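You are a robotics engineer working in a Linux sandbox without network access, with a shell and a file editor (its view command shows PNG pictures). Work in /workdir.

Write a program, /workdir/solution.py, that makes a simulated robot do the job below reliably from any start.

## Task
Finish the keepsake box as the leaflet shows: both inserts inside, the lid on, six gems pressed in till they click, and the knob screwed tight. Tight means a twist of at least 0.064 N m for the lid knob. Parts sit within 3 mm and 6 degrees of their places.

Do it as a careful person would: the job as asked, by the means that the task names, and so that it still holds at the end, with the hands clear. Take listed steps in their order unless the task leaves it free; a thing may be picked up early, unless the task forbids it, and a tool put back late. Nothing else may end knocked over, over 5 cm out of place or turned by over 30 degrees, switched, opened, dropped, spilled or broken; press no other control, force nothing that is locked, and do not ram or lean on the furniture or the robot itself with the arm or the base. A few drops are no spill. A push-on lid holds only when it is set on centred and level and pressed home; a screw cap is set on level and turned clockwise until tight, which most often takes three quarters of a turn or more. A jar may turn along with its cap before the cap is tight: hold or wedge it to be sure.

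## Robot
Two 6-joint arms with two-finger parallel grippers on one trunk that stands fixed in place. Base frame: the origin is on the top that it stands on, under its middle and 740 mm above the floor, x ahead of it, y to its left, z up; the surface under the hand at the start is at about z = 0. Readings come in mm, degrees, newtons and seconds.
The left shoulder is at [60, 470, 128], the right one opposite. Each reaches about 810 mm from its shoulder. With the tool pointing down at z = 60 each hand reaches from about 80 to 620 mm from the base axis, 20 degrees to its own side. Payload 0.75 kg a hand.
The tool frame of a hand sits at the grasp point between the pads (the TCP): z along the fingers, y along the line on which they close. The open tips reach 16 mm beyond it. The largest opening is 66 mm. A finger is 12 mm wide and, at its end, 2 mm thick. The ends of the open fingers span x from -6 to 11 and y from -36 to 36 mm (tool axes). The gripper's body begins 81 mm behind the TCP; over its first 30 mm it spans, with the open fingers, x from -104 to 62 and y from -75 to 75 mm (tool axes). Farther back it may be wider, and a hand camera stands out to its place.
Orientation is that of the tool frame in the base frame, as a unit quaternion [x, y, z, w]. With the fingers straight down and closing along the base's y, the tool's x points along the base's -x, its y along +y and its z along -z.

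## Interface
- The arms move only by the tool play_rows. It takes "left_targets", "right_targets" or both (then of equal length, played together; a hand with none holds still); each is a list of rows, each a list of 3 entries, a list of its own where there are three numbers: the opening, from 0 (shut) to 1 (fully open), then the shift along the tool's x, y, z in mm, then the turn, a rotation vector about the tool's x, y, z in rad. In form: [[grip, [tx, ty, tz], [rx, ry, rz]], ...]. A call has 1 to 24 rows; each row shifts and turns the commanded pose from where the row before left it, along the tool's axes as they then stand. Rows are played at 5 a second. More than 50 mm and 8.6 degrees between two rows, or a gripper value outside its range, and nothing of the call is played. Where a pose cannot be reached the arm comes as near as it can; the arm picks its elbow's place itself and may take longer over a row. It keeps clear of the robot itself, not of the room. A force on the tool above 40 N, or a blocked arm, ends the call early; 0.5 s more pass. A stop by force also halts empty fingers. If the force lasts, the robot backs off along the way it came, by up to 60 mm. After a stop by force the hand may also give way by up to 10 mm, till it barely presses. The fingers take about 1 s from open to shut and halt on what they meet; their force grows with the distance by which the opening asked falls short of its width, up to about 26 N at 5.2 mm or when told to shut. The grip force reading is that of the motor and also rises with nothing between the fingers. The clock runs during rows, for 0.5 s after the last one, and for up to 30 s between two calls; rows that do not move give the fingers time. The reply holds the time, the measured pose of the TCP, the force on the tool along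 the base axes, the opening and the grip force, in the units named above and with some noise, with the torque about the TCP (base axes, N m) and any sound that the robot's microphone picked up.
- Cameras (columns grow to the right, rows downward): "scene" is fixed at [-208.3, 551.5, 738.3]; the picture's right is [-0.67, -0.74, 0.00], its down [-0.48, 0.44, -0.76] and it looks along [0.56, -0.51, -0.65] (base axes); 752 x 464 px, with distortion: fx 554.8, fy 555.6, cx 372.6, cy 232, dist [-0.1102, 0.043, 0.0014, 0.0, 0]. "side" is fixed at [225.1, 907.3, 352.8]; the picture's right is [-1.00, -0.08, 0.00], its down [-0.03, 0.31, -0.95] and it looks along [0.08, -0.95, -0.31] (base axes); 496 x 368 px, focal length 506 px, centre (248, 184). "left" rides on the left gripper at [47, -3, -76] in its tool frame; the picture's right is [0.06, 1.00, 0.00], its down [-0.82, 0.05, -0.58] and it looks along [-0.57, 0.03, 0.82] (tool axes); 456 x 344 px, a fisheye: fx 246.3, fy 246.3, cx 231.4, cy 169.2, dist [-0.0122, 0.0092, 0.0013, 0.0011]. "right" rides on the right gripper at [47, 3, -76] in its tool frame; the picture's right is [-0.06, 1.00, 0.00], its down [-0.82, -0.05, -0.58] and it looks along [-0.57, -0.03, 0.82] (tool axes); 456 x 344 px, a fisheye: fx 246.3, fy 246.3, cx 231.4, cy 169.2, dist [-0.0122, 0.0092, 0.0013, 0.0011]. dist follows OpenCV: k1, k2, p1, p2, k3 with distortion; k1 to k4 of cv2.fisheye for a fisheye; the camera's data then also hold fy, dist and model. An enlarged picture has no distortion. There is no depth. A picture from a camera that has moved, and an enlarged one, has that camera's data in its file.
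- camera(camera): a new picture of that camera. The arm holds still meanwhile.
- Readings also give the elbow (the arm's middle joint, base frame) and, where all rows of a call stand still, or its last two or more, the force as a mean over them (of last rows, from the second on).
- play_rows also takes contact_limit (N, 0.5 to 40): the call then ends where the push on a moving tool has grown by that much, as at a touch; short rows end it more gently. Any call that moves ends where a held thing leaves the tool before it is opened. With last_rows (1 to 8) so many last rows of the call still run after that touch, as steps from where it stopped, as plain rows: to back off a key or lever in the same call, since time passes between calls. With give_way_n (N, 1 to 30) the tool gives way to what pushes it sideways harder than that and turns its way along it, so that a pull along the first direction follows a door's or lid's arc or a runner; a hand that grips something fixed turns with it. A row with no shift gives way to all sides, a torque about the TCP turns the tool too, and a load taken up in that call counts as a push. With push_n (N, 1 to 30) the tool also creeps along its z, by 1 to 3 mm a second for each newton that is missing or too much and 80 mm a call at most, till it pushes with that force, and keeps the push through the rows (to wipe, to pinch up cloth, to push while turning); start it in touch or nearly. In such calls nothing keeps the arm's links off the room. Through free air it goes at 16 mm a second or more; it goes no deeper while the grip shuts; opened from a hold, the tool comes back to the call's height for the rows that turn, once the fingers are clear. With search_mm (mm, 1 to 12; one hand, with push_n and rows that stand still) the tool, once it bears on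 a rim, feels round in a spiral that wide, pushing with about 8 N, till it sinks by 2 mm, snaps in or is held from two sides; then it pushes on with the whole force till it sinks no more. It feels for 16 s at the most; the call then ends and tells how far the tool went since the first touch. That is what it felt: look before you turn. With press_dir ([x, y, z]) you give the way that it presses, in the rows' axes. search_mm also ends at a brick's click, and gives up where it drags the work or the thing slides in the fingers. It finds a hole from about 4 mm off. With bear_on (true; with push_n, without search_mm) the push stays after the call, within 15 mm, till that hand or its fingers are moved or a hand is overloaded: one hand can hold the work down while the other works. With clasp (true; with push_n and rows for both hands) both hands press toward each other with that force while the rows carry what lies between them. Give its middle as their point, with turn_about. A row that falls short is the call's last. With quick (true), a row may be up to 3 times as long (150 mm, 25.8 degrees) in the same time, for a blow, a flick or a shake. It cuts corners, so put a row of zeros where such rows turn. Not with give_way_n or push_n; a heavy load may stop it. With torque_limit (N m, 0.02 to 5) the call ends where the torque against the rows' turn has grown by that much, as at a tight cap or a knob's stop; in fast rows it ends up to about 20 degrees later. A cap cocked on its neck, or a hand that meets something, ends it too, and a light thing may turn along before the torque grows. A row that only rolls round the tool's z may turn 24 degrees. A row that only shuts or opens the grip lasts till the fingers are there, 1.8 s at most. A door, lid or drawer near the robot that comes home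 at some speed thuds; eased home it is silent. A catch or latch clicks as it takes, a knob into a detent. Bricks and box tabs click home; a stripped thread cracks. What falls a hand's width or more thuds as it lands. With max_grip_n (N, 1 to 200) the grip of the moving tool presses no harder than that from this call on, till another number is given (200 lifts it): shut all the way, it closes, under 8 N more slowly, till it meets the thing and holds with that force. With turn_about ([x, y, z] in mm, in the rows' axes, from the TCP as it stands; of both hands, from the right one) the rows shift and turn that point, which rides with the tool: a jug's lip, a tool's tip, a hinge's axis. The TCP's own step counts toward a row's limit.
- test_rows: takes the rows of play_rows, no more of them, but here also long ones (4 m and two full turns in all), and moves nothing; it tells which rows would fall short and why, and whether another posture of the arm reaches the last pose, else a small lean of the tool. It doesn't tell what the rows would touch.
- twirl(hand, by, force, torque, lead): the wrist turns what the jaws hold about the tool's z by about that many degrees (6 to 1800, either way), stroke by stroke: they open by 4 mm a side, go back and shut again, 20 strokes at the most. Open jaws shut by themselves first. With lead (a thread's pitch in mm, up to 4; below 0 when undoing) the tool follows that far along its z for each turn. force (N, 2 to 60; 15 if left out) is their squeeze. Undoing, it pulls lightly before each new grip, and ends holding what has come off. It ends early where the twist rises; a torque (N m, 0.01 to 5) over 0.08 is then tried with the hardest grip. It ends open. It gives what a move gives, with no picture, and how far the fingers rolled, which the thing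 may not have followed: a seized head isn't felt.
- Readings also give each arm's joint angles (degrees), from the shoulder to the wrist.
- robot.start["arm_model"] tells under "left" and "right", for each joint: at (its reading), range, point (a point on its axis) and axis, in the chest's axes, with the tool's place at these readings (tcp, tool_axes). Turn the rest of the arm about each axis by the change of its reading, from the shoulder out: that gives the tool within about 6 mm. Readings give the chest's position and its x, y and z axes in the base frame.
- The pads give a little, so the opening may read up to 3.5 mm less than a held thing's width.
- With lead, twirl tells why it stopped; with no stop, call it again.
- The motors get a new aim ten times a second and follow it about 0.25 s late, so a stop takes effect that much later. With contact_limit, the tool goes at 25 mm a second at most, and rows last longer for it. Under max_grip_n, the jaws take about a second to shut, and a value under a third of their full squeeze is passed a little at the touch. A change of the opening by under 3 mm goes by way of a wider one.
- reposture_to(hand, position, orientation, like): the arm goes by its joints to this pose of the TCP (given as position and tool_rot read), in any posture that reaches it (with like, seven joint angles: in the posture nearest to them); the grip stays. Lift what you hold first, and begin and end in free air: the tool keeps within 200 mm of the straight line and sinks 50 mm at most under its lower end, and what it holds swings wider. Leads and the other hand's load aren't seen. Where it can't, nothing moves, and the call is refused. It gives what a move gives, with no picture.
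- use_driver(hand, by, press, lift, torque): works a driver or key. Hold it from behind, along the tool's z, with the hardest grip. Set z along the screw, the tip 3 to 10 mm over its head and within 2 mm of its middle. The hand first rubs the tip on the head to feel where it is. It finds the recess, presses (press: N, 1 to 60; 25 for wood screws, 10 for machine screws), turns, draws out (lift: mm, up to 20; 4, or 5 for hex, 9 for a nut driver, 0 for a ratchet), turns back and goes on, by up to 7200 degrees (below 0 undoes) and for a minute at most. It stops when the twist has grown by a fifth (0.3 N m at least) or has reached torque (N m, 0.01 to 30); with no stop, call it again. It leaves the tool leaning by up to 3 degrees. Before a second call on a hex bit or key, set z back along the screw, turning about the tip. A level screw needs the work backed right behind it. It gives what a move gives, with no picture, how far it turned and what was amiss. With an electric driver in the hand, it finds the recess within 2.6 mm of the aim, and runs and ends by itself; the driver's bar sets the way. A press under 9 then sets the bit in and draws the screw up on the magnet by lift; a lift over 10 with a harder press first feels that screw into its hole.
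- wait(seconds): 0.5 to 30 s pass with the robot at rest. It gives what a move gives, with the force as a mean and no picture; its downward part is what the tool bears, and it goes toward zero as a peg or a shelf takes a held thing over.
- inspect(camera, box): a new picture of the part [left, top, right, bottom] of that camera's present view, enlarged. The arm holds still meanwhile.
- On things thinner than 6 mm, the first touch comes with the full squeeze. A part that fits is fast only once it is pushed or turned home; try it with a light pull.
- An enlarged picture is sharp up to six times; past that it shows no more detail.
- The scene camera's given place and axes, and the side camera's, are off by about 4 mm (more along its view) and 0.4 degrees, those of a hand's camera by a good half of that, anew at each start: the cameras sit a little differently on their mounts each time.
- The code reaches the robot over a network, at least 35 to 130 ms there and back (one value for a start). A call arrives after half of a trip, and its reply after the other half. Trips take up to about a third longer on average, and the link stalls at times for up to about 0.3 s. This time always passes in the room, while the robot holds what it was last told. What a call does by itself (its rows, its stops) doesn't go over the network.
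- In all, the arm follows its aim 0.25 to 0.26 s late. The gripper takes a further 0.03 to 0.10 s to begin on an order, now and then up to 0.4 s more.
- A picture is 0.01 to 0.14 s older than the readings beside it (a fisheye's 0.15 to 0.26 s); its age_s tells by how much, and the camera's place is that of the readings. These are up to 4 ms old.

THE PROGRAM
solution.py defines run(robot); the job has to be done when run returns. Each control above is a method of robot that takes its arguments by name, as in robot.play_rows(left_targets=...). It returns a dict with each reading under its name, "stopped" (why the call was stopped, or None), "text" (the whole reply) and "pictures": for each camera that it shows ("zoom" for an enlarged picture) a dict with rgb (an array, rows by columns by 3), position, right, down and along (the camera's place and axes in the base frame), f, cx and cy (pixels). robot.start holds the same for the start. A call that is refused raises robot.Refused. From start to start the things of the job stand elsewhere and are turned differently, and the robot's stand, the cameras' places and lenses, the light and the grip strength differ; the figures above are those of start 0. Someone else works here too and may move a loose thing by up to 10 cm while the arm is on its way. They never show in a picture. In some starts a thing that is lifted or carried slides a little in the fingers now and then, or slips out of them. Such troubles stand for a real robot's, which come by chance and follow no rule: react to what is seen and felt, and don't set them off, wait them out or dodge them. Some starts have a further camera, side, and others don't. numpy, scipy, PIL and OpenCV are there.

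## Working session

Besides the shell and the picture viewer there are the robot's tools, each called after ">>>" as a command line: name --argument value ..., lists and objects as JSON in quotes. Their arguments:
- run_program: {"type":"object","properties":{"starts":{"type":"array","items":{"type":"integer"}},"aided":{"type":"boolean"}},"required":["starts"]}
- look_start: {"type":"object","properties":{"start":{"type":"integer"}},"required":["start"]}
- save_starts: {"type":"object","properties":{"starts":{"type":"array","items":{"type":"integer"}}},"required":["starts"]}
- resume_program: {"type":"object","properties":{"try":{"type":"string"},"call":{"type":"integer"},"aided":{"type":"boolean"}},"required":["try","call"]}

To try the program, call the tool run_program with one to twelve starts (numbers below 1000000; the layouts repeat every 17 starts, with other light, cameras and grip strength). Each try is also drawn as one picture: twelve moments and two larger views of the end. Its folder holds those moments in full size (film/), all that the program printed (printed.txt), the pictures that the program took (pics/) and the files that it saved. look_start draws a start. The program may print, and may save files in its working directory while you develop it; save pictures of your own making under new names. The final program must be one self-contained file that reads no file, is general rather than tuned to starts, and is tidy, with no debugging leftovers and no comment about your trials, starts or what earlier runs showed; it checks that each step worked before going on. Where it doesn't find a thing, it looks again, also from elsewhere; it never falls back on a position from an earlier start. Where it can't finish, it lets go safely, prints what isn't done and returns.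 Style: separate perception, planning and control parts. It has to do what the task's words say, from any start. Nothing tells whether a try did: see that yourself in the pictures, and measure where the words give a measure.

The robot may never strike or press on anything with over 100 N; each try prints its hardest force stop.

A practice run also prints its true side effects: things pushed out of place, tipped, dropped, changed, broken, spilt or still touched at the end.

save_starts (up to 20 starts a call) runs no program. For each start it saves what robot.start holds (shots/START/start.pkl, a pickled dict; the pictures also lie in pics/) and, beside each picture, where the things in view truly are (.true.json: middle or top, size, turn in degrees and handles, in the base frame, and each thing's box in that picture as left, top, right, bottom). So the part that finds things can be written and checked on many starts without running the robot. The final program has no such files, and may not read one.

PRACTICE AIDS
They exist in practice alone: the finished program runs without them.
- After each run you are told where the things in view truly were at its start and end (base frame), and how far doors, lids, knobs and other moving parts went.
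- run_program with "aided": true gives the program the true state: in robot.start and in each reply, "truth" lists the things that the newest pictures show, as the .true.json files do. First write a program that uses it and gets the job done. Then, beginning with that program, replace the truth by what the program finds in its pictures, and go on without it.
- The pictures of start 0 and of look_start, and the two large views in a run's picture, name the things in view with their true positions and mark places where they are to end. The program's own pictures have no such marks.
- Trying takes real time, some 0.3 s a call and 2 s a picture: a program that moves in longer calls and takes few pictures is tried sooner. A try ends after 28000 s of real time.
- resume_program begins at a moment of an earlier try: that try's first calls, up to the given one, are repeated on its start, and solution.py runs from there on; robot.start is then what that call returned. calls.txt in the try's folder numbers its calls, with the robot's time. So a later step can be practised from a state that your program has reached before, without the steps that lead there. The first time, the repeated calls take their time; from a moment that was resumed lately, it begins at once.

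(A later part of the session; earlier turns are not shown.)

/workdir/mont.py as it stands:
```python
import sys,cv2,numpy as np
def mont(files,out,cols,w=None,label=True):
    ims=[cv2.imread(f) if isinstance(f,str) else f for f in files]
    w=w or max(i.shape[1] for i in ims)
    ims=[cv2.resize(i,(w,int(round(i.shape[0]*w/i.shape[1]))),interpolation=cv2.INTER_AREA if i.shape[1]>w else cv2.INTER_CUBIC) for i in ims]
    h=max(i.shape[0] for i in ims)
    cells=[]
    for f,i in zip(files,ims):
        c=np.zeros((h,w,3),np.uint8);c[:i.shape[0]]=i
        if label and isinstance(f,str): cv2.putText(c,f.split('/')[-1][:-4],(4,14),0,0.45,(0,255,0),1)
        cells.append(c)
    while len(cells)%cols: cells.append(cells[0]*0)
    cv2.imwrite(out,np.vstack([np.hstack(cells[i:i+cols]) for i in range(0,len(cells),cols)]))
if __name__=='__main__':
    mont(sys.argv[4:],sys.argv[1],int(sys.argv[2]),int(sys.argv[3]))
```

```bash
cd /workdir && cat src/m_arm.py src/h_scene.py
```

```text
# ======================================================================================
# Control: one arm
# ======================================================================================

class Load:
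    """A part in a hand. hold: the tool's pose in the part's frame; origin: where the tool picked it up."""

    def __init__(self, part, grasp, hold, origin, width):
        self.part, self.grasp, self.hold, self.origin, self.width = part, grasp, hold, origin, width


class Arm:
    """Moves one arm by joint angles. The motors' model makes the rows; the calibrated one places the tool."""

    SHAKE = np.array([0.4, 0.6, -0.6, 0.35, 0.35, 0.5])
    FRICTION = np.array([0.25, 0.6, 0.45, 0.2, 0.2, 0.2])
    SHOULDER, ROLL = np.eye(6)[1], np.eye(6)[5]
    SHOULDER_LAG = 0.0016  # degrees for each mm of reach
    ROLL_FRICTION = 0.12  # N m
    YIELD = np.array([0, 0.216, 0.252, 0, 0, 0])  # degrees for each newton on a lever of 1 m

    def __init__(self, robot, side):
        self.robot, self.side = robot, side
        self.motors, self.model = Kinematics(robot.start, side), Kinematics(robot.start, side)
        self.lens = View(robot.start["pictures"][side])
        self.load, self.parked, self.settled, self.clicks = None, False, False, 0
        self.barred, self.twists = [], [self.ROLL_FRICTION] * 7
        self.read(robot.start)
        self.aim, self.opening = self.q.copy(), FULL_OPENING

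    def read(self, reply):
        side = self.side
        angles = self.motors.from_readings(reply[side + "_joint angles"])
        tool = pose(Rotation.from_quat(reply[side + "_tool_rot"]).as_matrix(), reply[side + "_position"])
        solved = self.motors.solve(tool, near=angles)
        self.q = solved if solved is not None and np.abs(solved - angles).max() < 1 else angles
        self.width, self.push = reply[side + "_grip_width"], reply[side + "_wrist_force"][2]
        self.twist = -np.dot(reply[side + "_moment"], tool[:3, 2])

    def call(self, control, **arguments):
        """Uses one of the robot's controls. Counts the gems that are heard to click home, less those that pop out."""
        try:
            reply = control(**arguments)
        except self.robot.Refused as refusal:
            raise Setback(f"a call was refused ({refusal})") from refusal
        heard = str(reply.get("heard"))
        self.clicks += heard.count("snap") + heard.count("click") - heard.count("pop")
        note("REPLY", self.side, reply.get("heard"), reply.get("stopped"), [l for l in reply["text"].split("\n") if "reach" in l or "leant" in l]) if reply.get("heard") or reply.get("stopped") or "out of reach" in reply["text"] or "leant" in reply["text"] else None
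        return reply

    @property
    def tool(self):
        return self.model.tool(self.q)

    def play(self, path, **options):
        """Goes through a list of joint angles; tells whether it was stopped.

        A goal that proves out of reach, or blocked, is barred from later plans. A load that is lost is a setback.
        """
        poses = [self.motors.tool(q) for q in [self.aim, *path]]
        steps = [inverse(before) @ after for before, after in zip(poses, poses[1:])]
        rows = [[self.opening / FULL_OPENING, step[:3, 3].tolist(), difference(step, np.eye(4))[3:].tolist()]
                for step in steps]
        self.settled = False
        for first in range(0, len(rows), 24):
            reply = self.call(self.robot.play_rows, **{self.side + "_targets": rows[first:first + 24]}, **options)
            self.read(reply)
            short = "out of reach" in reply["text"] or "leant on" in reply["text"]
            self.barred += [path[-1]] * short
            stopped = short or bool(reply["stopped"])
            self.aim = self.q.copy() if stopped else np.array(path[:first + 24][-1])
            self.check_load(gone="left the tool" in str(reply["stopped"]))
            if stopped:
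                return True
        return False

    def check_load(self, gone):
        """Keeps the load's pose up to date. One that has slipped but is still pinched stays a load, to be put down."""
        load = self.load
        if load:
            load.part.place = self.tool @ inverse(load.hold)
            if gone or self.width < load.width - 4:
                load.width, self.load = self.width, None if gone or self.width < 3 else load
                raise Setback(f"the {load.part.kind.name} slipped {'in' if self.load else 'out of'} the fingers")

    def joints(self, tool):
        q = self.model.solve(tool)
        if q is None or self.model.room(q) < 0:
            raise Setback("a pose is out of reach")
        return q

    def move(self, *tools, pace=30.0):
        """Goes straight through these poses and comes to rest."""
        path = [self.aim]
        for tool in tools:
            path += self.model.line(path[-1], self.joints(tool), pace)
        if self.play(path[1:] + path[-1:] * 2):
            raise Setback("the hand was stopped on its way")

    def rise(self, height, pace=15.0):
        self.move(raised(self.model, self.model.tool(self.aim), self.tool[2, 3] + height), pace=pace)

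    def settle(self, q):
        """Comes to these joint angles more closely than friction allows, by a shaking that dies away."""
        path = self.model.line(self.aim, q) if np.abs(q - self.aim).max() > 1.5 else []
        if self.play(path + [q + self.SHAKE * size * (-1) ** n for n, size in enumerate(np.linspace(3, 0, 11))] + [q, q]):
            raise Setback("the hand was stopped on its way")
        self.aim, self.settled = self.q.copy(), True

    def poise(self, tool, height, tolerance):
        """Settles so that turning the shoulder alone takes the tool down, by about this height, to the pose."""
        q = self.joints(tool)
        goal = q + self.SHOULDER * height / self.model.jacobian(q, tool[:3, 3])[2, 1]
        for attempt in range(7):
            if self.settled and self.miss(tool) < tolerance * (1 + attempt / 7):
                break
            if attempt > 1:
                self.aim += (goal - self.q) * (attempt - 1) / attempt
            self.settle(goal)
        note("poised", attempt, self.miss(tool), d6(self.model.tool(self.landing(tool)), tool)[3:])

    def landing(self, tool):
        """The joint angles at which the shoulder alone brings the TCP to the height of the pose."""
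        q = self.q.copy()
        for _ in range(3):
            here = self.model.tool(q)[:3, 3]
            q[1] += (tool[2, 3] - here[2]) / self.model.jacobian(q, here)[2, 1]
        return q

    def miss(self, tool):
        """By how much the hand would miss the pose if it were lowered from here; 3 degrees count as 1 mm."""
        error = difference(self.model.tool(self.landing(tool)), tool)
        return max(np.linalg.norm(error[:3]), np.degrees(np.linalg.norm(error[3:])) / 3)

    def lower(self, tool, free=False):
        """Turns the shoulder till the TCP is as low as the pose; returns the height left.

        Friction holds the other joints meanwhile. After a settling, the first part of the way takes up the lag.
        It ends early at a gem's click, or where the hand stays behind: on a free way, only if it is also pushed back.
        """
        clicks = self.clicks
        for _ in range(6 if free else 4):
            height, change = (self.tool - tool)[2, 3], (self.landing(tool) - self.q)[1]
            if height < 0.7 or self.clicks != clicks:
                break
            lagging = self.settled
            if lagging:
                change = 0.55 * change + self.SHOULDER_LAG * np.linalg.norm(tool[:2, 3] - self.model.shoulder[:2])
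            stopped = self.glide(self.SHOULDER * change, 3 + int(height / 8))
            behind = not lagging and (self.tool - tool)[2, 3] > 0.6 * height
            if stopped or behind and (self.push > 11 if free else height > 3):
                break
        return (self.tool - tool)[2, 3]

    def glide(self, change, rows, **options):
        """Changes the joints' aims evenly, and rests."""
        return self.play([self.aim + change * min(row / rows, 1) for row in range(1, rows + 3)], **options)

    def slide(self, tool):
        """Moves by a few mm to a pose, or against what is in the way; each joint is led by what its friction takes."""
        goal = self.joints(tool)
        self.glide(goal + self.FRICTION * np.tanh((goal - self.q) / 0.2) - self.aim, 5)
        note("slid", d6(self.tool, tool))
        for _ in range(3):
            if np.linalg.norm((self.tool - tool)[:2, 3]) > 1.5:
                self.glide(0.8 * (goal - self.q), 3)
                note("slid", d6(self.tool, tool))

    def bearing(self, newtons):
        """By how much the joints' aims must lie beyond a thing to press straight down on it with this force."""
        return self.YIELD * newtons * -np.degrees(self.model.jacobian(self.q, self.tool[:3, 3])[2]) / 1000

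    def press(self, forces, enough=lambda: False):
        """Presses straight down with each force in turn, till it is enough, and eases off again."""
        start, bearing = self.aim.copy(), self.bearing(1.0)
        for newtons in forces:
            if enough():
                break
            if self.glide(start + bearing * newtons - self.aim, 3):
                return
            note("pressed", newtons, self.tool[:3, 3])
        if not np.array_equal(start, self.aim):
            self.glide(start - self.aim, 3)

    def draw(self, way, newtons):
        """Bears down and moves sideways."""
        bearing, change = self.bearing(newtons), self.joints(shift(*way) @ self.tool) - self.q
        if not (self.glide(bearing, 3) or self.glide(change, 10)):
            self.glide(-bearing, 3)

    def screw(self, end, newtons, twist):
        """Bears down and rolls the wrist clockwise to an angle, never back.

        It ends early, and says so, once the twist has three times running been about so much above its usual value.
        """
        bearing, tight = self.bearing(newtons), False
        self.glide(bearing, 3)
        while self.aim[5] < end - 1 and not tight:
            rising = self.twists[-1] - np.median(self.twists) > 0.6 * twist
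            if self.glide(self.ROLL * min(8 if rising else 27, end - self.aim[5]), 3):
                raise Setback("the hand was stopped while turning")
            note("roll", self.q[5], self.twist, self.width, False)
            self.twists.append(self.twist)
            excess = self.twists[-3:] - np.median(self.twists)
            tight = excess.min() > 0.6 * twist and excess.mean() > twist
        self.glide(-bearing, 3)
        return tight

    def feel_in(self, newtons):
        """Presses down and feels round in a spiral till the load sinks into place."""
        self.play([self.aim] * 10, push_n=newtons, search_mm=5, press_dir=(-self.tool[2, :3]).tolist())
        self.aim = self.q.copy()

    def grip(self, opening, **options):
        self.load, self.opening = None, float(np.clip(opening, 0, FULL_OPENING))
        self.play([self.aim] * 3, **options)

    def let_go(self, opening):
        """Opens the fingers and rises; at first by the shoulder alone, which doesn't make the hand stray sideways."""
        self.grip(opening)
        self.glide(self.SHOULDER * 20 / self.model.jacobian(self.q, self.tool[:3, 3])[2, 1], 3)
        self.rise(30)

    def look(self, points=None):
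        """A picture from the hand: all of it, or enlarged to these points and 20 mm round them."""
        if points is None:
            reply = self.call(self.robot.camera, camera=self.side)
        else:
            self.lens.camera = self.tool @ self.model.mount
            pixels, pad = self.lens.pixels(points), 20 * self.lens.scale(np.mean(points, axis=0))
            low = np.clip(pixels.min(axis=0) - pad, 0, self.lens.size - 40)
            box = np.r_[low, np.clip(pixels.max(axis=0) + pad, low + 40, self.lens.size)]
            reply = self.call(self.robot.inspect, camera=self.side, box=box.astype(int).tolist())
        return HandView(reply["pictures"][self.side if points is None else "zoom"], self.model, self.q, self.width)


# ======================================================================================
# Perception: what is where, and how a loose part lies
# ======================================================================================

STOCK = {"lid": 1, "ring insert": 1, "earring insert": 1, "oval gem": 2, "square gem": 2, "round gem": 2, "knob": 1,
         "spare yellow gem": 1, "spare red gem": 1}
LID_SEAT = shift(0, 0, BOX.height - LID_PLUG)
ROBOT_BODY = [(stack((ellipse(radius, radius, 8), 0), (ellipse(radius, radius, 8), height)), shift(x, y, 0))
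              for radius, height, x, y in ((115, 25, 60, 470), (70, 170, 60, 470), (115, 25, 60, -470),
                                           (70, 170, 60, -470), (55, 80, 0, 0), (40, 600, 0, 0))]
# Walls may stand at the edges of the table, which lie so far from the middle of the board
WALLS = [block(x, y, (0, 900))
         for x, y in (((365, 450), (-790, 790)), ((-500, 450), (-790, -700)), ((-500, 450), (700, 790)))]
# Points in the box's long walls, in a seated insert's frame, which only an insert that stands proud covers
BARE_WALL = np.array([(x, y, 29.0) for x in range(-45, 46, 3) for y in (-26.5, 26.5)])
FAR_LOOK, NEAR_LOOK = [4, 4, 2, 0.5, 0.5, 1], [1.5, 1.5, 1.5, 0.5, 0.5, 0.5]
GROUND = block((-900, 900), (-900, 900), (-50, 0)), np.eye(4)


class Setback(Exception):
    """A step didn't work out; things are looked for anew and it is tried again."""


def sighted(kind, views, guess, screens):
    """The best fit of a large thing that lies level, in the few views that show it best."""
    rim, middle = kind.rim(guess @ shift(0, 0, kind.high[2] - 5)), apply(guess, kind.middle)
    views = sorted(views, key=lambda view: -view.sees(rim, screens).mean() ** 2 * view.scale(middle))[:4]
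    fits = [fit_outline([view], kind.shape, guess, [7, 7, 1, 0.2, 0.2, 3], screens) for view in views]
    return max(fits, key=lambda fit: fit.support + fit.weakest)


def tie(views, thing, spread, screens):
    """Puts a thing where the first view shows it and makes all cameras agree with that; tells whether all show it."""
    fits = [fit_long([view], thing.shape, thing.place, spread, screens) for view in views]
    note("tie", np.array([fit.support for fit in fits]), *[d6(fit.place, thing.place)[:3] for fit in fits])
    if min((fit.support for fit in fits), default=0) < thing.kind.least:
        return False
    thing.place = fits[0].place
    for view, fit in zip(views, fits):
        view.camera = thing.place @ inverse(fit.place) @ view.camera
    return True


class Relief:
    """The heights, round a spot, of all that a part may come to rest on: level things given as (tops, pose)."""

    CELL = 0.5

    def __init__(self, things, spot, radius):
        self.corner, count = spot[:2] - radius, int(2 * radius / self.CELL)
        self.heights = np.zeros((count, count), np.float32)
        for tops, place in things:
            for corners, top in tops:
                cells = (apply(place, np.c_[corners, np.zeros(len(corners))])[:, :2] - self.corner) / self.CELL
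                outline = cv2.convexHull(np.rint(8 * cells[:, ::-1]).astype(np.int32))
                cv2.fillConvexPoly(self.heights, outline, float(place[2, 3] + top), shift=3)

    def rest(self, kind, attitude, spot):
        """The pose, leaning out of the attitude as need be, in which a part's middle is lowest over a spot."""
        lean = np.zeros(2)
        for step in np.radians([9, 3, 1, 0.33]):
            leans = lean + step * np.mgrid[-3:4, -3:4].reshape(2, -1).T
            turns = Rotation.from_rotvec(np.c_[leans, np.zeros(len(leans))]).as_matrix() @ attitude[:3, :3]
            points = kind.skin @ turns.transpose(0, 2, 1)
            cells = np.rint((points[..., :2] + spot - self.corner) / self.CELL).astype(int)
            heights = (self.heights[cells[..., 0], cells[..., 1]] - points[..., 2]).max(axis=1)
            best = np.argmin(heights + np.linalg.norm(leans, axis=1))
            lean = leans[best]
        return pose(turns[best], np.r_[spot, heights[best]]) @ shift(*-kind.middle)


class Scene:
    """The board, the leaflet, the work (the box, or its lid once that is on) and the loose things."""

    def __init__(self):
        self.board = self.leaflet = self.work = None
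        self.fitted, self.loose, self.awkward = [], [], []

    @property
    def closed(self):
        return self.work is not None and self.work.kind.name == "lid"

    def work_screens(self):
        box = [(KINDS["box"].hull, self.work.place @ inverse(LID_SEAT))] if self.closed else []
        return [self.work.screen] + box + self.fitted_screens()

    def fitted_screens(self):
        return [(step.kind.hull, self.work.place @ step.seat) for step in self.fitted if step.kind.small]

    def screens(self, but=None):
        """All that a hand has to keep clear of."""
        if self.work is None:
            return ROBOT_BODY
        walls = [(wall, shift(*self.board.place[:2, 3], 0)) for wall in WALLS]
        things = [thing.screen for thing in [self.leaflet, *self.loose] if thing is not but]
        return ROBOT_BODY + walls + self.work_screens() + things

    def ground(self):
        return [GROUND, (BOARD_SLAB, self.board.place)]

    def level_work(self):
        """Drops what earlier looks made of the work's height and tilt; it stands on the board."""
        foot = BOARD_TOP + self.closed * LID_SEAT[2, 3]
        self.work.place = shift(*self.work.place[:2, 3], foot) @ turn("z", yaw_of(self.work.place))

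    def add(self, step):
        seat = self.work.place @ step.seat
        self.fitted.append(step)
        self.loose = [thing for thing in self.loose if np.linalg.norm((thing.place - seat)[:2, 3]) > 12]
        if step.kind.name == "lid":
            self.work = Thing(step.kind, seat)

    def rims(self):
        """What stands up from the work, and may hide some of a part that is in it or on it."""
        solids = [bezel.solids[0] for bezel in LID.fittings] if self.closed else BOX.walls
        return [(solid, self.work.place) for solid in solids] + self.fitted_screens()

    def over_work(self, place):
        return (np.abs(apply(inverse(self.work.place), place[:3, 3])[:2]) < self.work.kind.high[:2] + 3).all()

    def seated(self, step, views, roughly):
        """Whether the views show a part in its seat, rather than absent or (unless roughly will do) caught on the rim."""
        work, kind = self.work, step.kind
        if kind.name == "lid":
            return self.lid_seated(views)
        cover = [(kind.hull, work.place @ step.seat)] * kind.small + self.fitted_screens()
        if not tie(views, work, FAR_LOOK, cover):
            raise Setback(f"the {work.kind.name} isn't where it was")
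        seat, rims = work.place @ step.seat, self.rims()
        body = kind.middle + kind.size * np.mgrid[-3:4, -3:4, 1:2].reshape(3, -1).T / 12
        present = coloured(views, kind.hue, apply(seat, body)) > 0.4
        if roughly or not present:
            return present
        caught = [place for place in self.lies(kind, pose(seat[:3, :3]), seat[:3, 3])
                  if kind.small and place[2, 3] > seat[2, 3] + step.entry / 4 and tilt_of(place) < 30]
        supports = [fit_outline(views, kind.shape, place, [2, 2, 2, 2, 2, 1.5], rims).support for place in [seat] + caught]
        note("seated", kind.name, np.array(supports), coloured(views, kind.hue, apply(seat, BARE_WALL)))
        if kind.small:
            return supports[0] > max(0.5, max(supports) - 0.17)
        return supports[0] > kind.least_clear - 0.23 and coloured(views, kind.hue, apply(seat, BARE_WALL)) < 0.12

    def lid_seated(self, views):
        """Whether the views show the lid level, with the box right under it."""
        box = self.work
        lid = Thing(KINDS["lid"], box.place @ LID_SEAT)
        if not tie(views, lid, [4, 4, 3, 2, 2, 1], []):
            return False
        box.place = lid.place @ inverse(LID_SEAT)
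        fit = fit_long(views, BOX, box.place, [2, 2, 3, 0.5, 0.5, 0.5], [(LID.solids[0], lid.place)])
        note("seated lid", fit.support, fit.count, d6(fit.place, box.place), tilt_of(lid.place))
        return fit.support > 0.45 and np.linalg.norm((fit.place - box.place)[:3, 3]) < 2.3 and tilt_of(lid.place) < 4.5

    def take_in(self, views):
        """Finds everything in a survey's views. The first survey also calibrates the arms and their cameras."""
        first = self.work is None
        if first:
            calibrate_colours(views)
            self.board = Thing(KINDS["board"], self.likeliest(Chart(views), "board", BOARD_TOP))
            for millimetres, degrees in ((20, 3), (10, 2)):
                calibrate_joints(views, [self.board], millimetres, degrees)
            calibrate_colours(views, self.board)
        chart = Chart(views)
        self.leaflet = Thing(KINDS["leaflet"], self.likeliest(chart, "leaflet", 0, np.arange(-126, -53, 2)))
        chart.ignore([self.leaflet.screen])
        self.find_work(chart)
        if first:
            for millimetres, degrees in ((6, 1.5), (3, 1)):
                calibrate_joints(views, [self.board, self.work], millimetres, degrees)
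        self.find_loose(chart)

    @staticmethod
    def likeliest(chart, name, foot, yaws=None):
        found = chart.search(KINDS[name], foot, 1, yaws)
        if not found or found[0][0] < 0.15:
            raise Setback(f"the {name} isn't in sight")
        return found[0][1]

    def find_work(self, chart):
        """Finds the box, or its lid; a box that a loose lid hides is taken to be under that."""
        top = BOARD_TOP + LID_SEAT[2, 3]
        kind, foot = (KINDS["lid"], top) if self.closed else (KINDS["box"], BOARD_TOP)
        guesses = [place for _, place in chart.search(kind, foot, 3)]
        if self.work:
            self.level_work()
            guesses.append(self.work.place)
            lids = [] if self.closed else chart.search(KINDS["lid"], top, 1)
            if any(score > 0.3 and self.over_work(place) for score, place in lids):
                return
        fit = max((sighted(kind, chart.views, guess, self.fitted_screens()) for guess in guesses),
                  key=lambda fit: fit.support + fit.weakest, default=Fit(None))
        if fit.support < 0.4:
            raise Setback(f"the {kind.name} isn't in sight")
        note("work", fit.support, fit.weakest, fit.place[:3, 3], yaw_of(fit.place))
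        before = -90 if self.work is None else yaw_of(self.work.place)
        yaw = before + wrapped(yaw_of(fit.place) - before, 180)
        self.work = Thing(kind, shift(*fit.place[:2, 3], foot) @ turn("z", yaw))

    def find_loose(self, chart):
        """Finds the large things and then the small ones: on the table and, if that is their turn, on the work."""
        self.loose = []
        for small in (False, True):
            wanted = {KINDS[name]: count - sum(step.kind.name == name for step in self.fitted)
                      for name, count in STOCK.items() if KINDS[name].small == small}
            others, found = [self.leaflet.screen] + [thing.screen for thing in self.loose], []
            levels = [(BOARD_TOP / 2, self.work_screens())]
            levels += [(self.work.place[2, 3] + (LID_TOP if small else 28), self.fitted_screens())] * (small == self.closed)
            for foot, screens in levels:
                chart.ignore(others + screens)
                found += [(score, Thing(kind, place)) for kind, count in wanted.items() if count
                          for score, place in chart.search(kind, foot, count + 2)
                          if score > 0.3 and self.over_work(place) == (foot > BOARD_TOP)]
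            for score, thing in sorted(found, key=lambda find: -find[0] / self.doubt(find[1])):
                if wanted[thing.kind] and all(np.linalg.norm((thing.middle - other.middle)[:2]) > 12 for other in self.loose):
                    wanted[thing.kind] -= 1
                    self.loose.append(thing)
                    note("found", thing.kind.name, float(score), thing.place[:3, 3].round())

    def doubt(self, thing):
        """A find counts for less far from the board, and where earlier ones came to nothing."""
        beyond = np.abs(apply(inverse(self.board.place), thing.middle)[:2]) - BOARD_HALF
        return 1 + (max(beyond.max(), 0) / 150) ** 2 + self.mishaps(thing) / 2

    def mishaps(self, thing):
        """How often a part could not be made out, or taken, about where this one lies."""
        return sum(kind is thing.kind and np.linalg.norm((spot - thing.middle)[:2]) < 20 for kind, spot in self.awkward)

    def lies(self, kind, attitude, spot):
        """The different poses in which a part in about this attitude can rest on a spot or a few mm from it."""
        work, poses = self.work, []
        things = [([(BOARD_SLAB.vertices[:, :2], 0)], self.board.place), (work.shape.tops, work.place)]
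        things += [(step.kind.shape.tops, work.place @ step.seat) for step in self.fitted if step.kind.small == self.closed]
        relief, levers = Relief(things, spot, np.linalg.norm(kind.size) / 2 + 8), [1, *[kind.size[0] / 2] * 3]
        for offset in [(0, 0), *ellipse(3, 3, 8)]:
            place = relief.rest(kind, attitude, spot[:2] + offset)
            if all(np.linalg.norm(difference(place, other)[2:] * levers) > 2 for other in poses):
                poses.append(place)
        return poses

    def guesses(self, part, top):
        """For each way up that a part may lie, the pose that best fits a view from above.

        Among the bezels, upside down can't be told from upright; that is left till the part has been set on the board.
        """
        kind = part.kind
        found = [place for score, place in Chart([top]).search(kind, part.place[2, 3], 3) if score > 0.25]
        rough = min(found, key=lambda place: np.linalg.norm(place[:2, 3] - part.middle[:2]), default=None)
        if rough is None or np.linalg.norm(rough[:2, 3] - part.middle[:2]) > 30:
            raise Setback(f"the {kind.name} isn't where it was")
        if not kind.small:
            return [self.large_guess(kind, top, rough)]
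        if kind.name != "knob" and coloured([top], kind.hue, apply(rough, np.c_[ellipse(24, 24, 48), [6] * 48])) > 0.22:
            raise Setback(f"what was taken for the {kind.name} is part of something larger")
        yaws = [yaw_of(rough)] if kind.period == 180 else range(0, kind.period, 30)
        ways = [(0, yaws), (180, yaws), (90, [yaws[0], yaws[0] + 180] if kind.period == 180 else range(0, 360, 30))]
        attitudes = [[turn("z", yaw) @ turn("x", roll) for yaw in yaws] for roll, yaws in ways
                     if roll != 180 or not self.over_work(rough)]
        bulge = 0.6 * (kind.pinch - kind.middle[2])
        return [self.best_lie(kind, top, [place for attitude in group for place in
                                          self.lies(kind, attitude, rough[:3, 3] - bulge * attitude[:3, 2])])
                for group in attitudes]

    def large_guess(self, kind, top, rough):
        """The fit of a large part that rests on what is known or, if that is clearly better, lies propped or tipped."""
        rough = fit_long([top], kind.shape, rough, [7, 4, 5, 2, 2, 4], self.rims()).place
        level, spot = turn("z", yaw_of(rough)), np.r_[rough[:2, 3], BOARD_TOP]
        tilts = [turn("y", np.degrees(rise / kind.size[0])) @ turn("x", roll)
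                 for roll in (0, -13, 13, -26, 26) for rise in (0, -16, 16) if roll or rise]
        tilts += [turn("x", roll) for roll in (-45, 45, -90, 90)]
        resting = self.best_lie(kind, top, self.lies(kind, level, rough[:3, 3]))
        propped = max((self.best_lie(kind, top, [kind.laid(level @ tilt, spot)]) for tilt in tilts),
                      key=lambda fit: fit.evidence)
        return propped if propped.evidence > resting.evidence + 0.12 * resting.count else resting

    def best_lie(self, kind, top, poses):
        """The best of the fits that begin at these poses. A small part keeps the height at which it rests."""
        slack, rims = 2.1 + kind.size[0] / 50, self.rims()
        fits = [fit_outline([top], kind.shape, place, [slack, slack, 2, *[leeway(place)] * 2, 12], rims) for place in poses]
        fit, start = max(zip(fits, poses), key=lambda pair: pair[0].support)
        if kind.small:
            lower = (apply(fit.place, kind.middle) - apply(start, kind.middle))[2]
            fit.place = top.slid(fit.place, fit.place[2, 3] - lower)
        return fit


def leeway(place):
    """Degrees by which a part's tilt is in doubt: few if it lies flat on a face."""
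    return 0.7 if abs(wrapped(tilt_of(place), 180)) < 1 else 4.0


def depth_leeway(kind):
    """Millimetres by which a picture may change a part's height. A small part's outline doesn't tell its distance."""
    return 0.03 if kind.small else 1.8


def side_support(kind, fit, view, screens):
    """How well a pose that was found from above also fits a view from the side."""
    doubt, shifts = leeway(fit.place), np.array([(0, 0), *ellipse(5, 5, 4)]) @ view.camera[:3, :2].T
    return best_fit([view], kind.shape, fit.place, shifts, [3, 3, 3, doubt, doubt, 3], screens).support
```

```bash
cd /workdir && ls runs | tail -30 && cat dev.py && cat runs/038_start413/printed.txt | cut -c1-170 | head -120
```

```text
035_start242
035_start303
035_start307
035_start322
035_start330
035_start339
035_start344
035_start356
035_start360
035_start366
035_start371
036_start400
036_start401
036_start402
036_start403
036_start404
036_start405
036_start406
036_start407
036_start408
036_start409
036_start410
036_start411
037_start412
037_start413
037_start414
037_start415
037_start416
038_start413
038_start416
import glob,sys,pickle,json,os
for _f in sorted(glob.glob('/workdir/src/[a-y]_*.py')):
    exec(compile(open(_f).read(),_f,'exec'),globals())
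np.set_printoptions(precision=2,suppress=True,linewidth=170)
def start(s): return pickle.load(open(f'/workdir/shots/{s}/start.pkl','rb'))
def readpose(r,s): return pose(Rotation.from_quat(r[s+'_tool_rot']).as_matrix(),r[s+'_position'])
from mont import mont
def draw(view,shape,place,im=None,col=(0,255,0),screens=(),up=1):
    if im is None:
        im=np.ascontiguousarray(view.rgb[:,:,::-1].astype(np.uint8))
        if up!=1: im=cv2.resize(im,None,fx=up,fy=up,interpolation=cv2.INTER_CUBIC)
    eye=apply(inverse(place),view.eye)
    for pts,d,w in shape.contours(eye,5/view.scale(place[:3,3])/up):
        if not len(pts): continue
        P=apply(place,pts);keep=view.sees(P,screens)
        for u,v in (view.pixels(P)[keep]+0.5)*up-0.5:
            if 0<=u<im.shape[1]-1 and 0<=v<im.shape[0]-1: im[int(round(v)),int(round(u))]=col
    return im
S9=[23,25,26,28,30,31,33,18]
def log9(s): return pickle.load(open(f'/workdir/runs/009_start{s}/log.pkl','rb'))
def picof(e): return list(e['r']['pictures'].values())[0]

def handviews(s):
    st,L=log9(s);M={side:Kinematics(st,side) for side in('left','right')};V=[]
    for e in L:
        if e.get('pic'):
            v=HandView(picof(e),M[e['side']],e['q'],e['last'][e['side']+'_grip_width']);v.tag=e['tag'];v.thing=e.get('thing');v.side=e['side'];V.append(v)
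    return st,M,V,L[-1]['things']
def load(run):
    d=glob.glob(f'/workdir/runs/{run}*')[0];st,C=pickle.load(open(d+'/log.pkl','rb'))
    for n,kw,r in C:
        if isinstance(r,dict):
            for p in r['pictures'].values(): p['rgb']=cv2.imdecode(p['rgb'],1)
    return st,C
def pics(run,ns,cols=4,w=340,gamma=.8):
    st,C=load(run);ims=[]
    for n in ns:
        while not C[n-1][2]['pictures']: n+=1
        im=np.ascontiguousarray((255*(list(C[n-1][2]['pictures'].values())[0]['rgb'][:,:,::-1]/255.)**gamma).astype(np.uint8));cv2.putText(im,str(n),(4,20),0,.7,(0,255,0),2);ims.append(im)
    mont(ims,'/workdir/v/a.png',cols,w)
def extra(r): return [l for l in r['text'].split('\n') if not l.startswith(('left_','right_','chest','time','left joints','right joints'))]
def track(st,C):
    """yield (n, side, kw, r, commanded q, read q) by integrating the rows"""
    K={s:Kinematics(st,s) for s in('left','right')};T={s:readpose(st,s) for s in K}
    for i,(n,kw,r) in enumerate(C):
        for s in K:
            if s+'_targets' in kw and isinstance(r,dict):
                for g,t,w in kw[s+'_targets']: T[s]=T[s]@pose(Rotation.from_rotvec(w).as_matrix(),t)
                q=K[s].solve(readpose(r,s),near=K[s].from_readings(r[s+'_joint angles']))
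                if r['stopped'] or 'push_n' in kw or 'out of reach' in r['text']: T[s]=readpose(r,s)
                yield i+1,s,kw,r,K[s].solve(T[s],near=q),q
S16=[40,42,43,45,48,50]
def run16(s):
    st,C=load(f'016_start{s}');OUT,cal,truths,off=pickle.load(open(f'/workdir/runs/016_start{s}/out.pkl','rb'))
    M={side:Kinematics(st,side) for side in('left','right')}
    for k,m in M.items(): m.offsets,m.mount=cal[k]
    V=[]
    for tag,n,side,q,w,t in OUT:
        v=HandView(list(C[n-1][2]['pictures'].values())[0],M[side],q,w);v.tag=tag;v.t=t;v.side=side;V.append(v)
    return st,C,M,V,truths,off
def bgr(v,g=.8): return np.ascontiguousarray((255*(v.rgb[:,:,::-1]/255.)**g).astype(np.uint8))
VERB=[0]
def note(*a):
    if VERB[0]: print('   #',*[('%.2f'%x if isinstance(x,float) else x) for x in a])
def kname(n): return {'keepsake box':'box','keepsake box lid':'lid','lid knob':'knob','keepsake box project board':'board','keepsake box leaflet':'leaflet','yellow oval gem':'spare yellow gem','red square gem':'spare red gem'}.get(n,n)
def d6(a,b): d=difference(a,b);d[3:]=np.degrees(d[3:]);return d
class Run:
    """logged run with per-look state: r.view(n), r.scene(n), r.truth(n), r.looks(by)"""
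    def __init__(s,name):
        s.dir=sorted(glob.glob(f'/workdir/runs/{name}*'))[0];s.st,s.C=pickle.load(open(s.dir+'/log.pkl','rb'));s.S=pickle.load(open(s.dir+'/state.pkl','rb'));s.name=s.dir.split('/')[-1];s.M={}
    def looks(s,by): return [n for n,e in s.S.items() if e['by']==by]
    def view(s,n):
        e=s.S[n]
        if e['by']=='survey':
            later=[x for k,x in s.S.items() if k>n and x['side']==e['side'] and x['work']];c=later[0] if later else e
        else: c=e
        key=(e['side'],c['offsets'].tobytes())
        if key not in s.M: m=s.M[key]=Kinematics(s.st,e['side']);m.offsets,m.mount=c['offsets'],c['mount'];m.balance=s.balance(e['side'],m)
        p=list(s.C[n-1][2]['pictures'].values())[0]
        return HandView({**p,'rgb':cv2.imdecode(p['rgb'],1)},s.M[key],e['q'],e['width'])
    def raw(s,n,m):
        e=s.S[n];p=list(s.C[n-1][2]['pictures'].values())[0]
        return HandView({**p,'rgb':cv2.imdecode(p['rgb'],1)},m,e['q'],e['width'])
    def balance(s,side,m):
        B=s.__dict__.setdefault('B',{})
        if side not in B:
            c=[x for x in s.S.values() if x['side']==side and x['work']];k=Kinematics(s.st,side)
            if c: k.offsets,k.mount=c[0]['offsets'],c[0]['mount']
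            vs=[s.raw(n,k) for n in s.looks('survey') if s.S[n]['work'] is None and s.S[n]['side']==side][:5]
            calibrate_colours(vs)
            b=[x['board'] for x in s.S.values() if x['work']]
            if b: calibrate_colours(vs,Thing(KINDS['board'],b[0]))
            B[side]=k.balance
        return B[side]
    def scene(s,n):
        e=s.S[n];sc=Scene()
        if e['work']:
            sc.work=Thing(KINDS[e['work'][0]],e['work'][1].copy());sc.board=Thing(KINDS['board'],e['board']);sc.leaflet=Thing(KINDS['leaflet'],e['leaflet'])
        sc.fitted=[x for x in STEPS if x.label in e['fitted']];sc.loose=[Thing(KINDS[k],p.copy()) for k,p in e['loose']];return sc
    def truth(s,n,name=None): return [t for t in s.C[n-1][2].get('truth',[]) if name is None or kname(t['name'])==name]
    def notes(s,a,b):
        for l in open(s.dir+'/notes.txt'):
            if a<=int(l.split()[0])<=b: print(' '.join(l.split())[:150])
    def show(s,ns,cols=4,w=340):
        ims=[]
        for n in ns:
            while n not in s.S: n+=1
            im=bgr(s.view(n));cv2.putText(im,str(n),(4,20),0,.7,(0,255,0),2);ims.append(im)
        mont(ims,'/workdir/v/a.png',cols,w)
def runs(prefix): return [Run(d.split('/')[-1]) for d in sorted(glob.glob(f'/workdir/runs/{prefix}*')) if os.path.exists(d+'/state.pkl')]
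class FakeArm:
    def __init__(s,r,n,side):
        e=[x for k,x in r.S.items() if k<=n and x['side']==side][-1];s.side=side;s.model=Kinematics(r.st,side);s.model.offsets,s.model.mount=e['offsets'],e['mount'];s.q=s.aim=e['q'];s.parked=False;s.load=None;s.barred=[]
FakeArm.joints=Arm.joints
def arms_at(r,n): return [FakeArm(r,n,s) for s in('left','right')]
Fitting the ring insert: the ring insert isn't in its seat.
Fitting the ring insert: what was taken for the ring insert is something else, or lies upside down.
Fitting the left round gem: the round gem slipped out of the fingers.
The keepsake box is finished.
```

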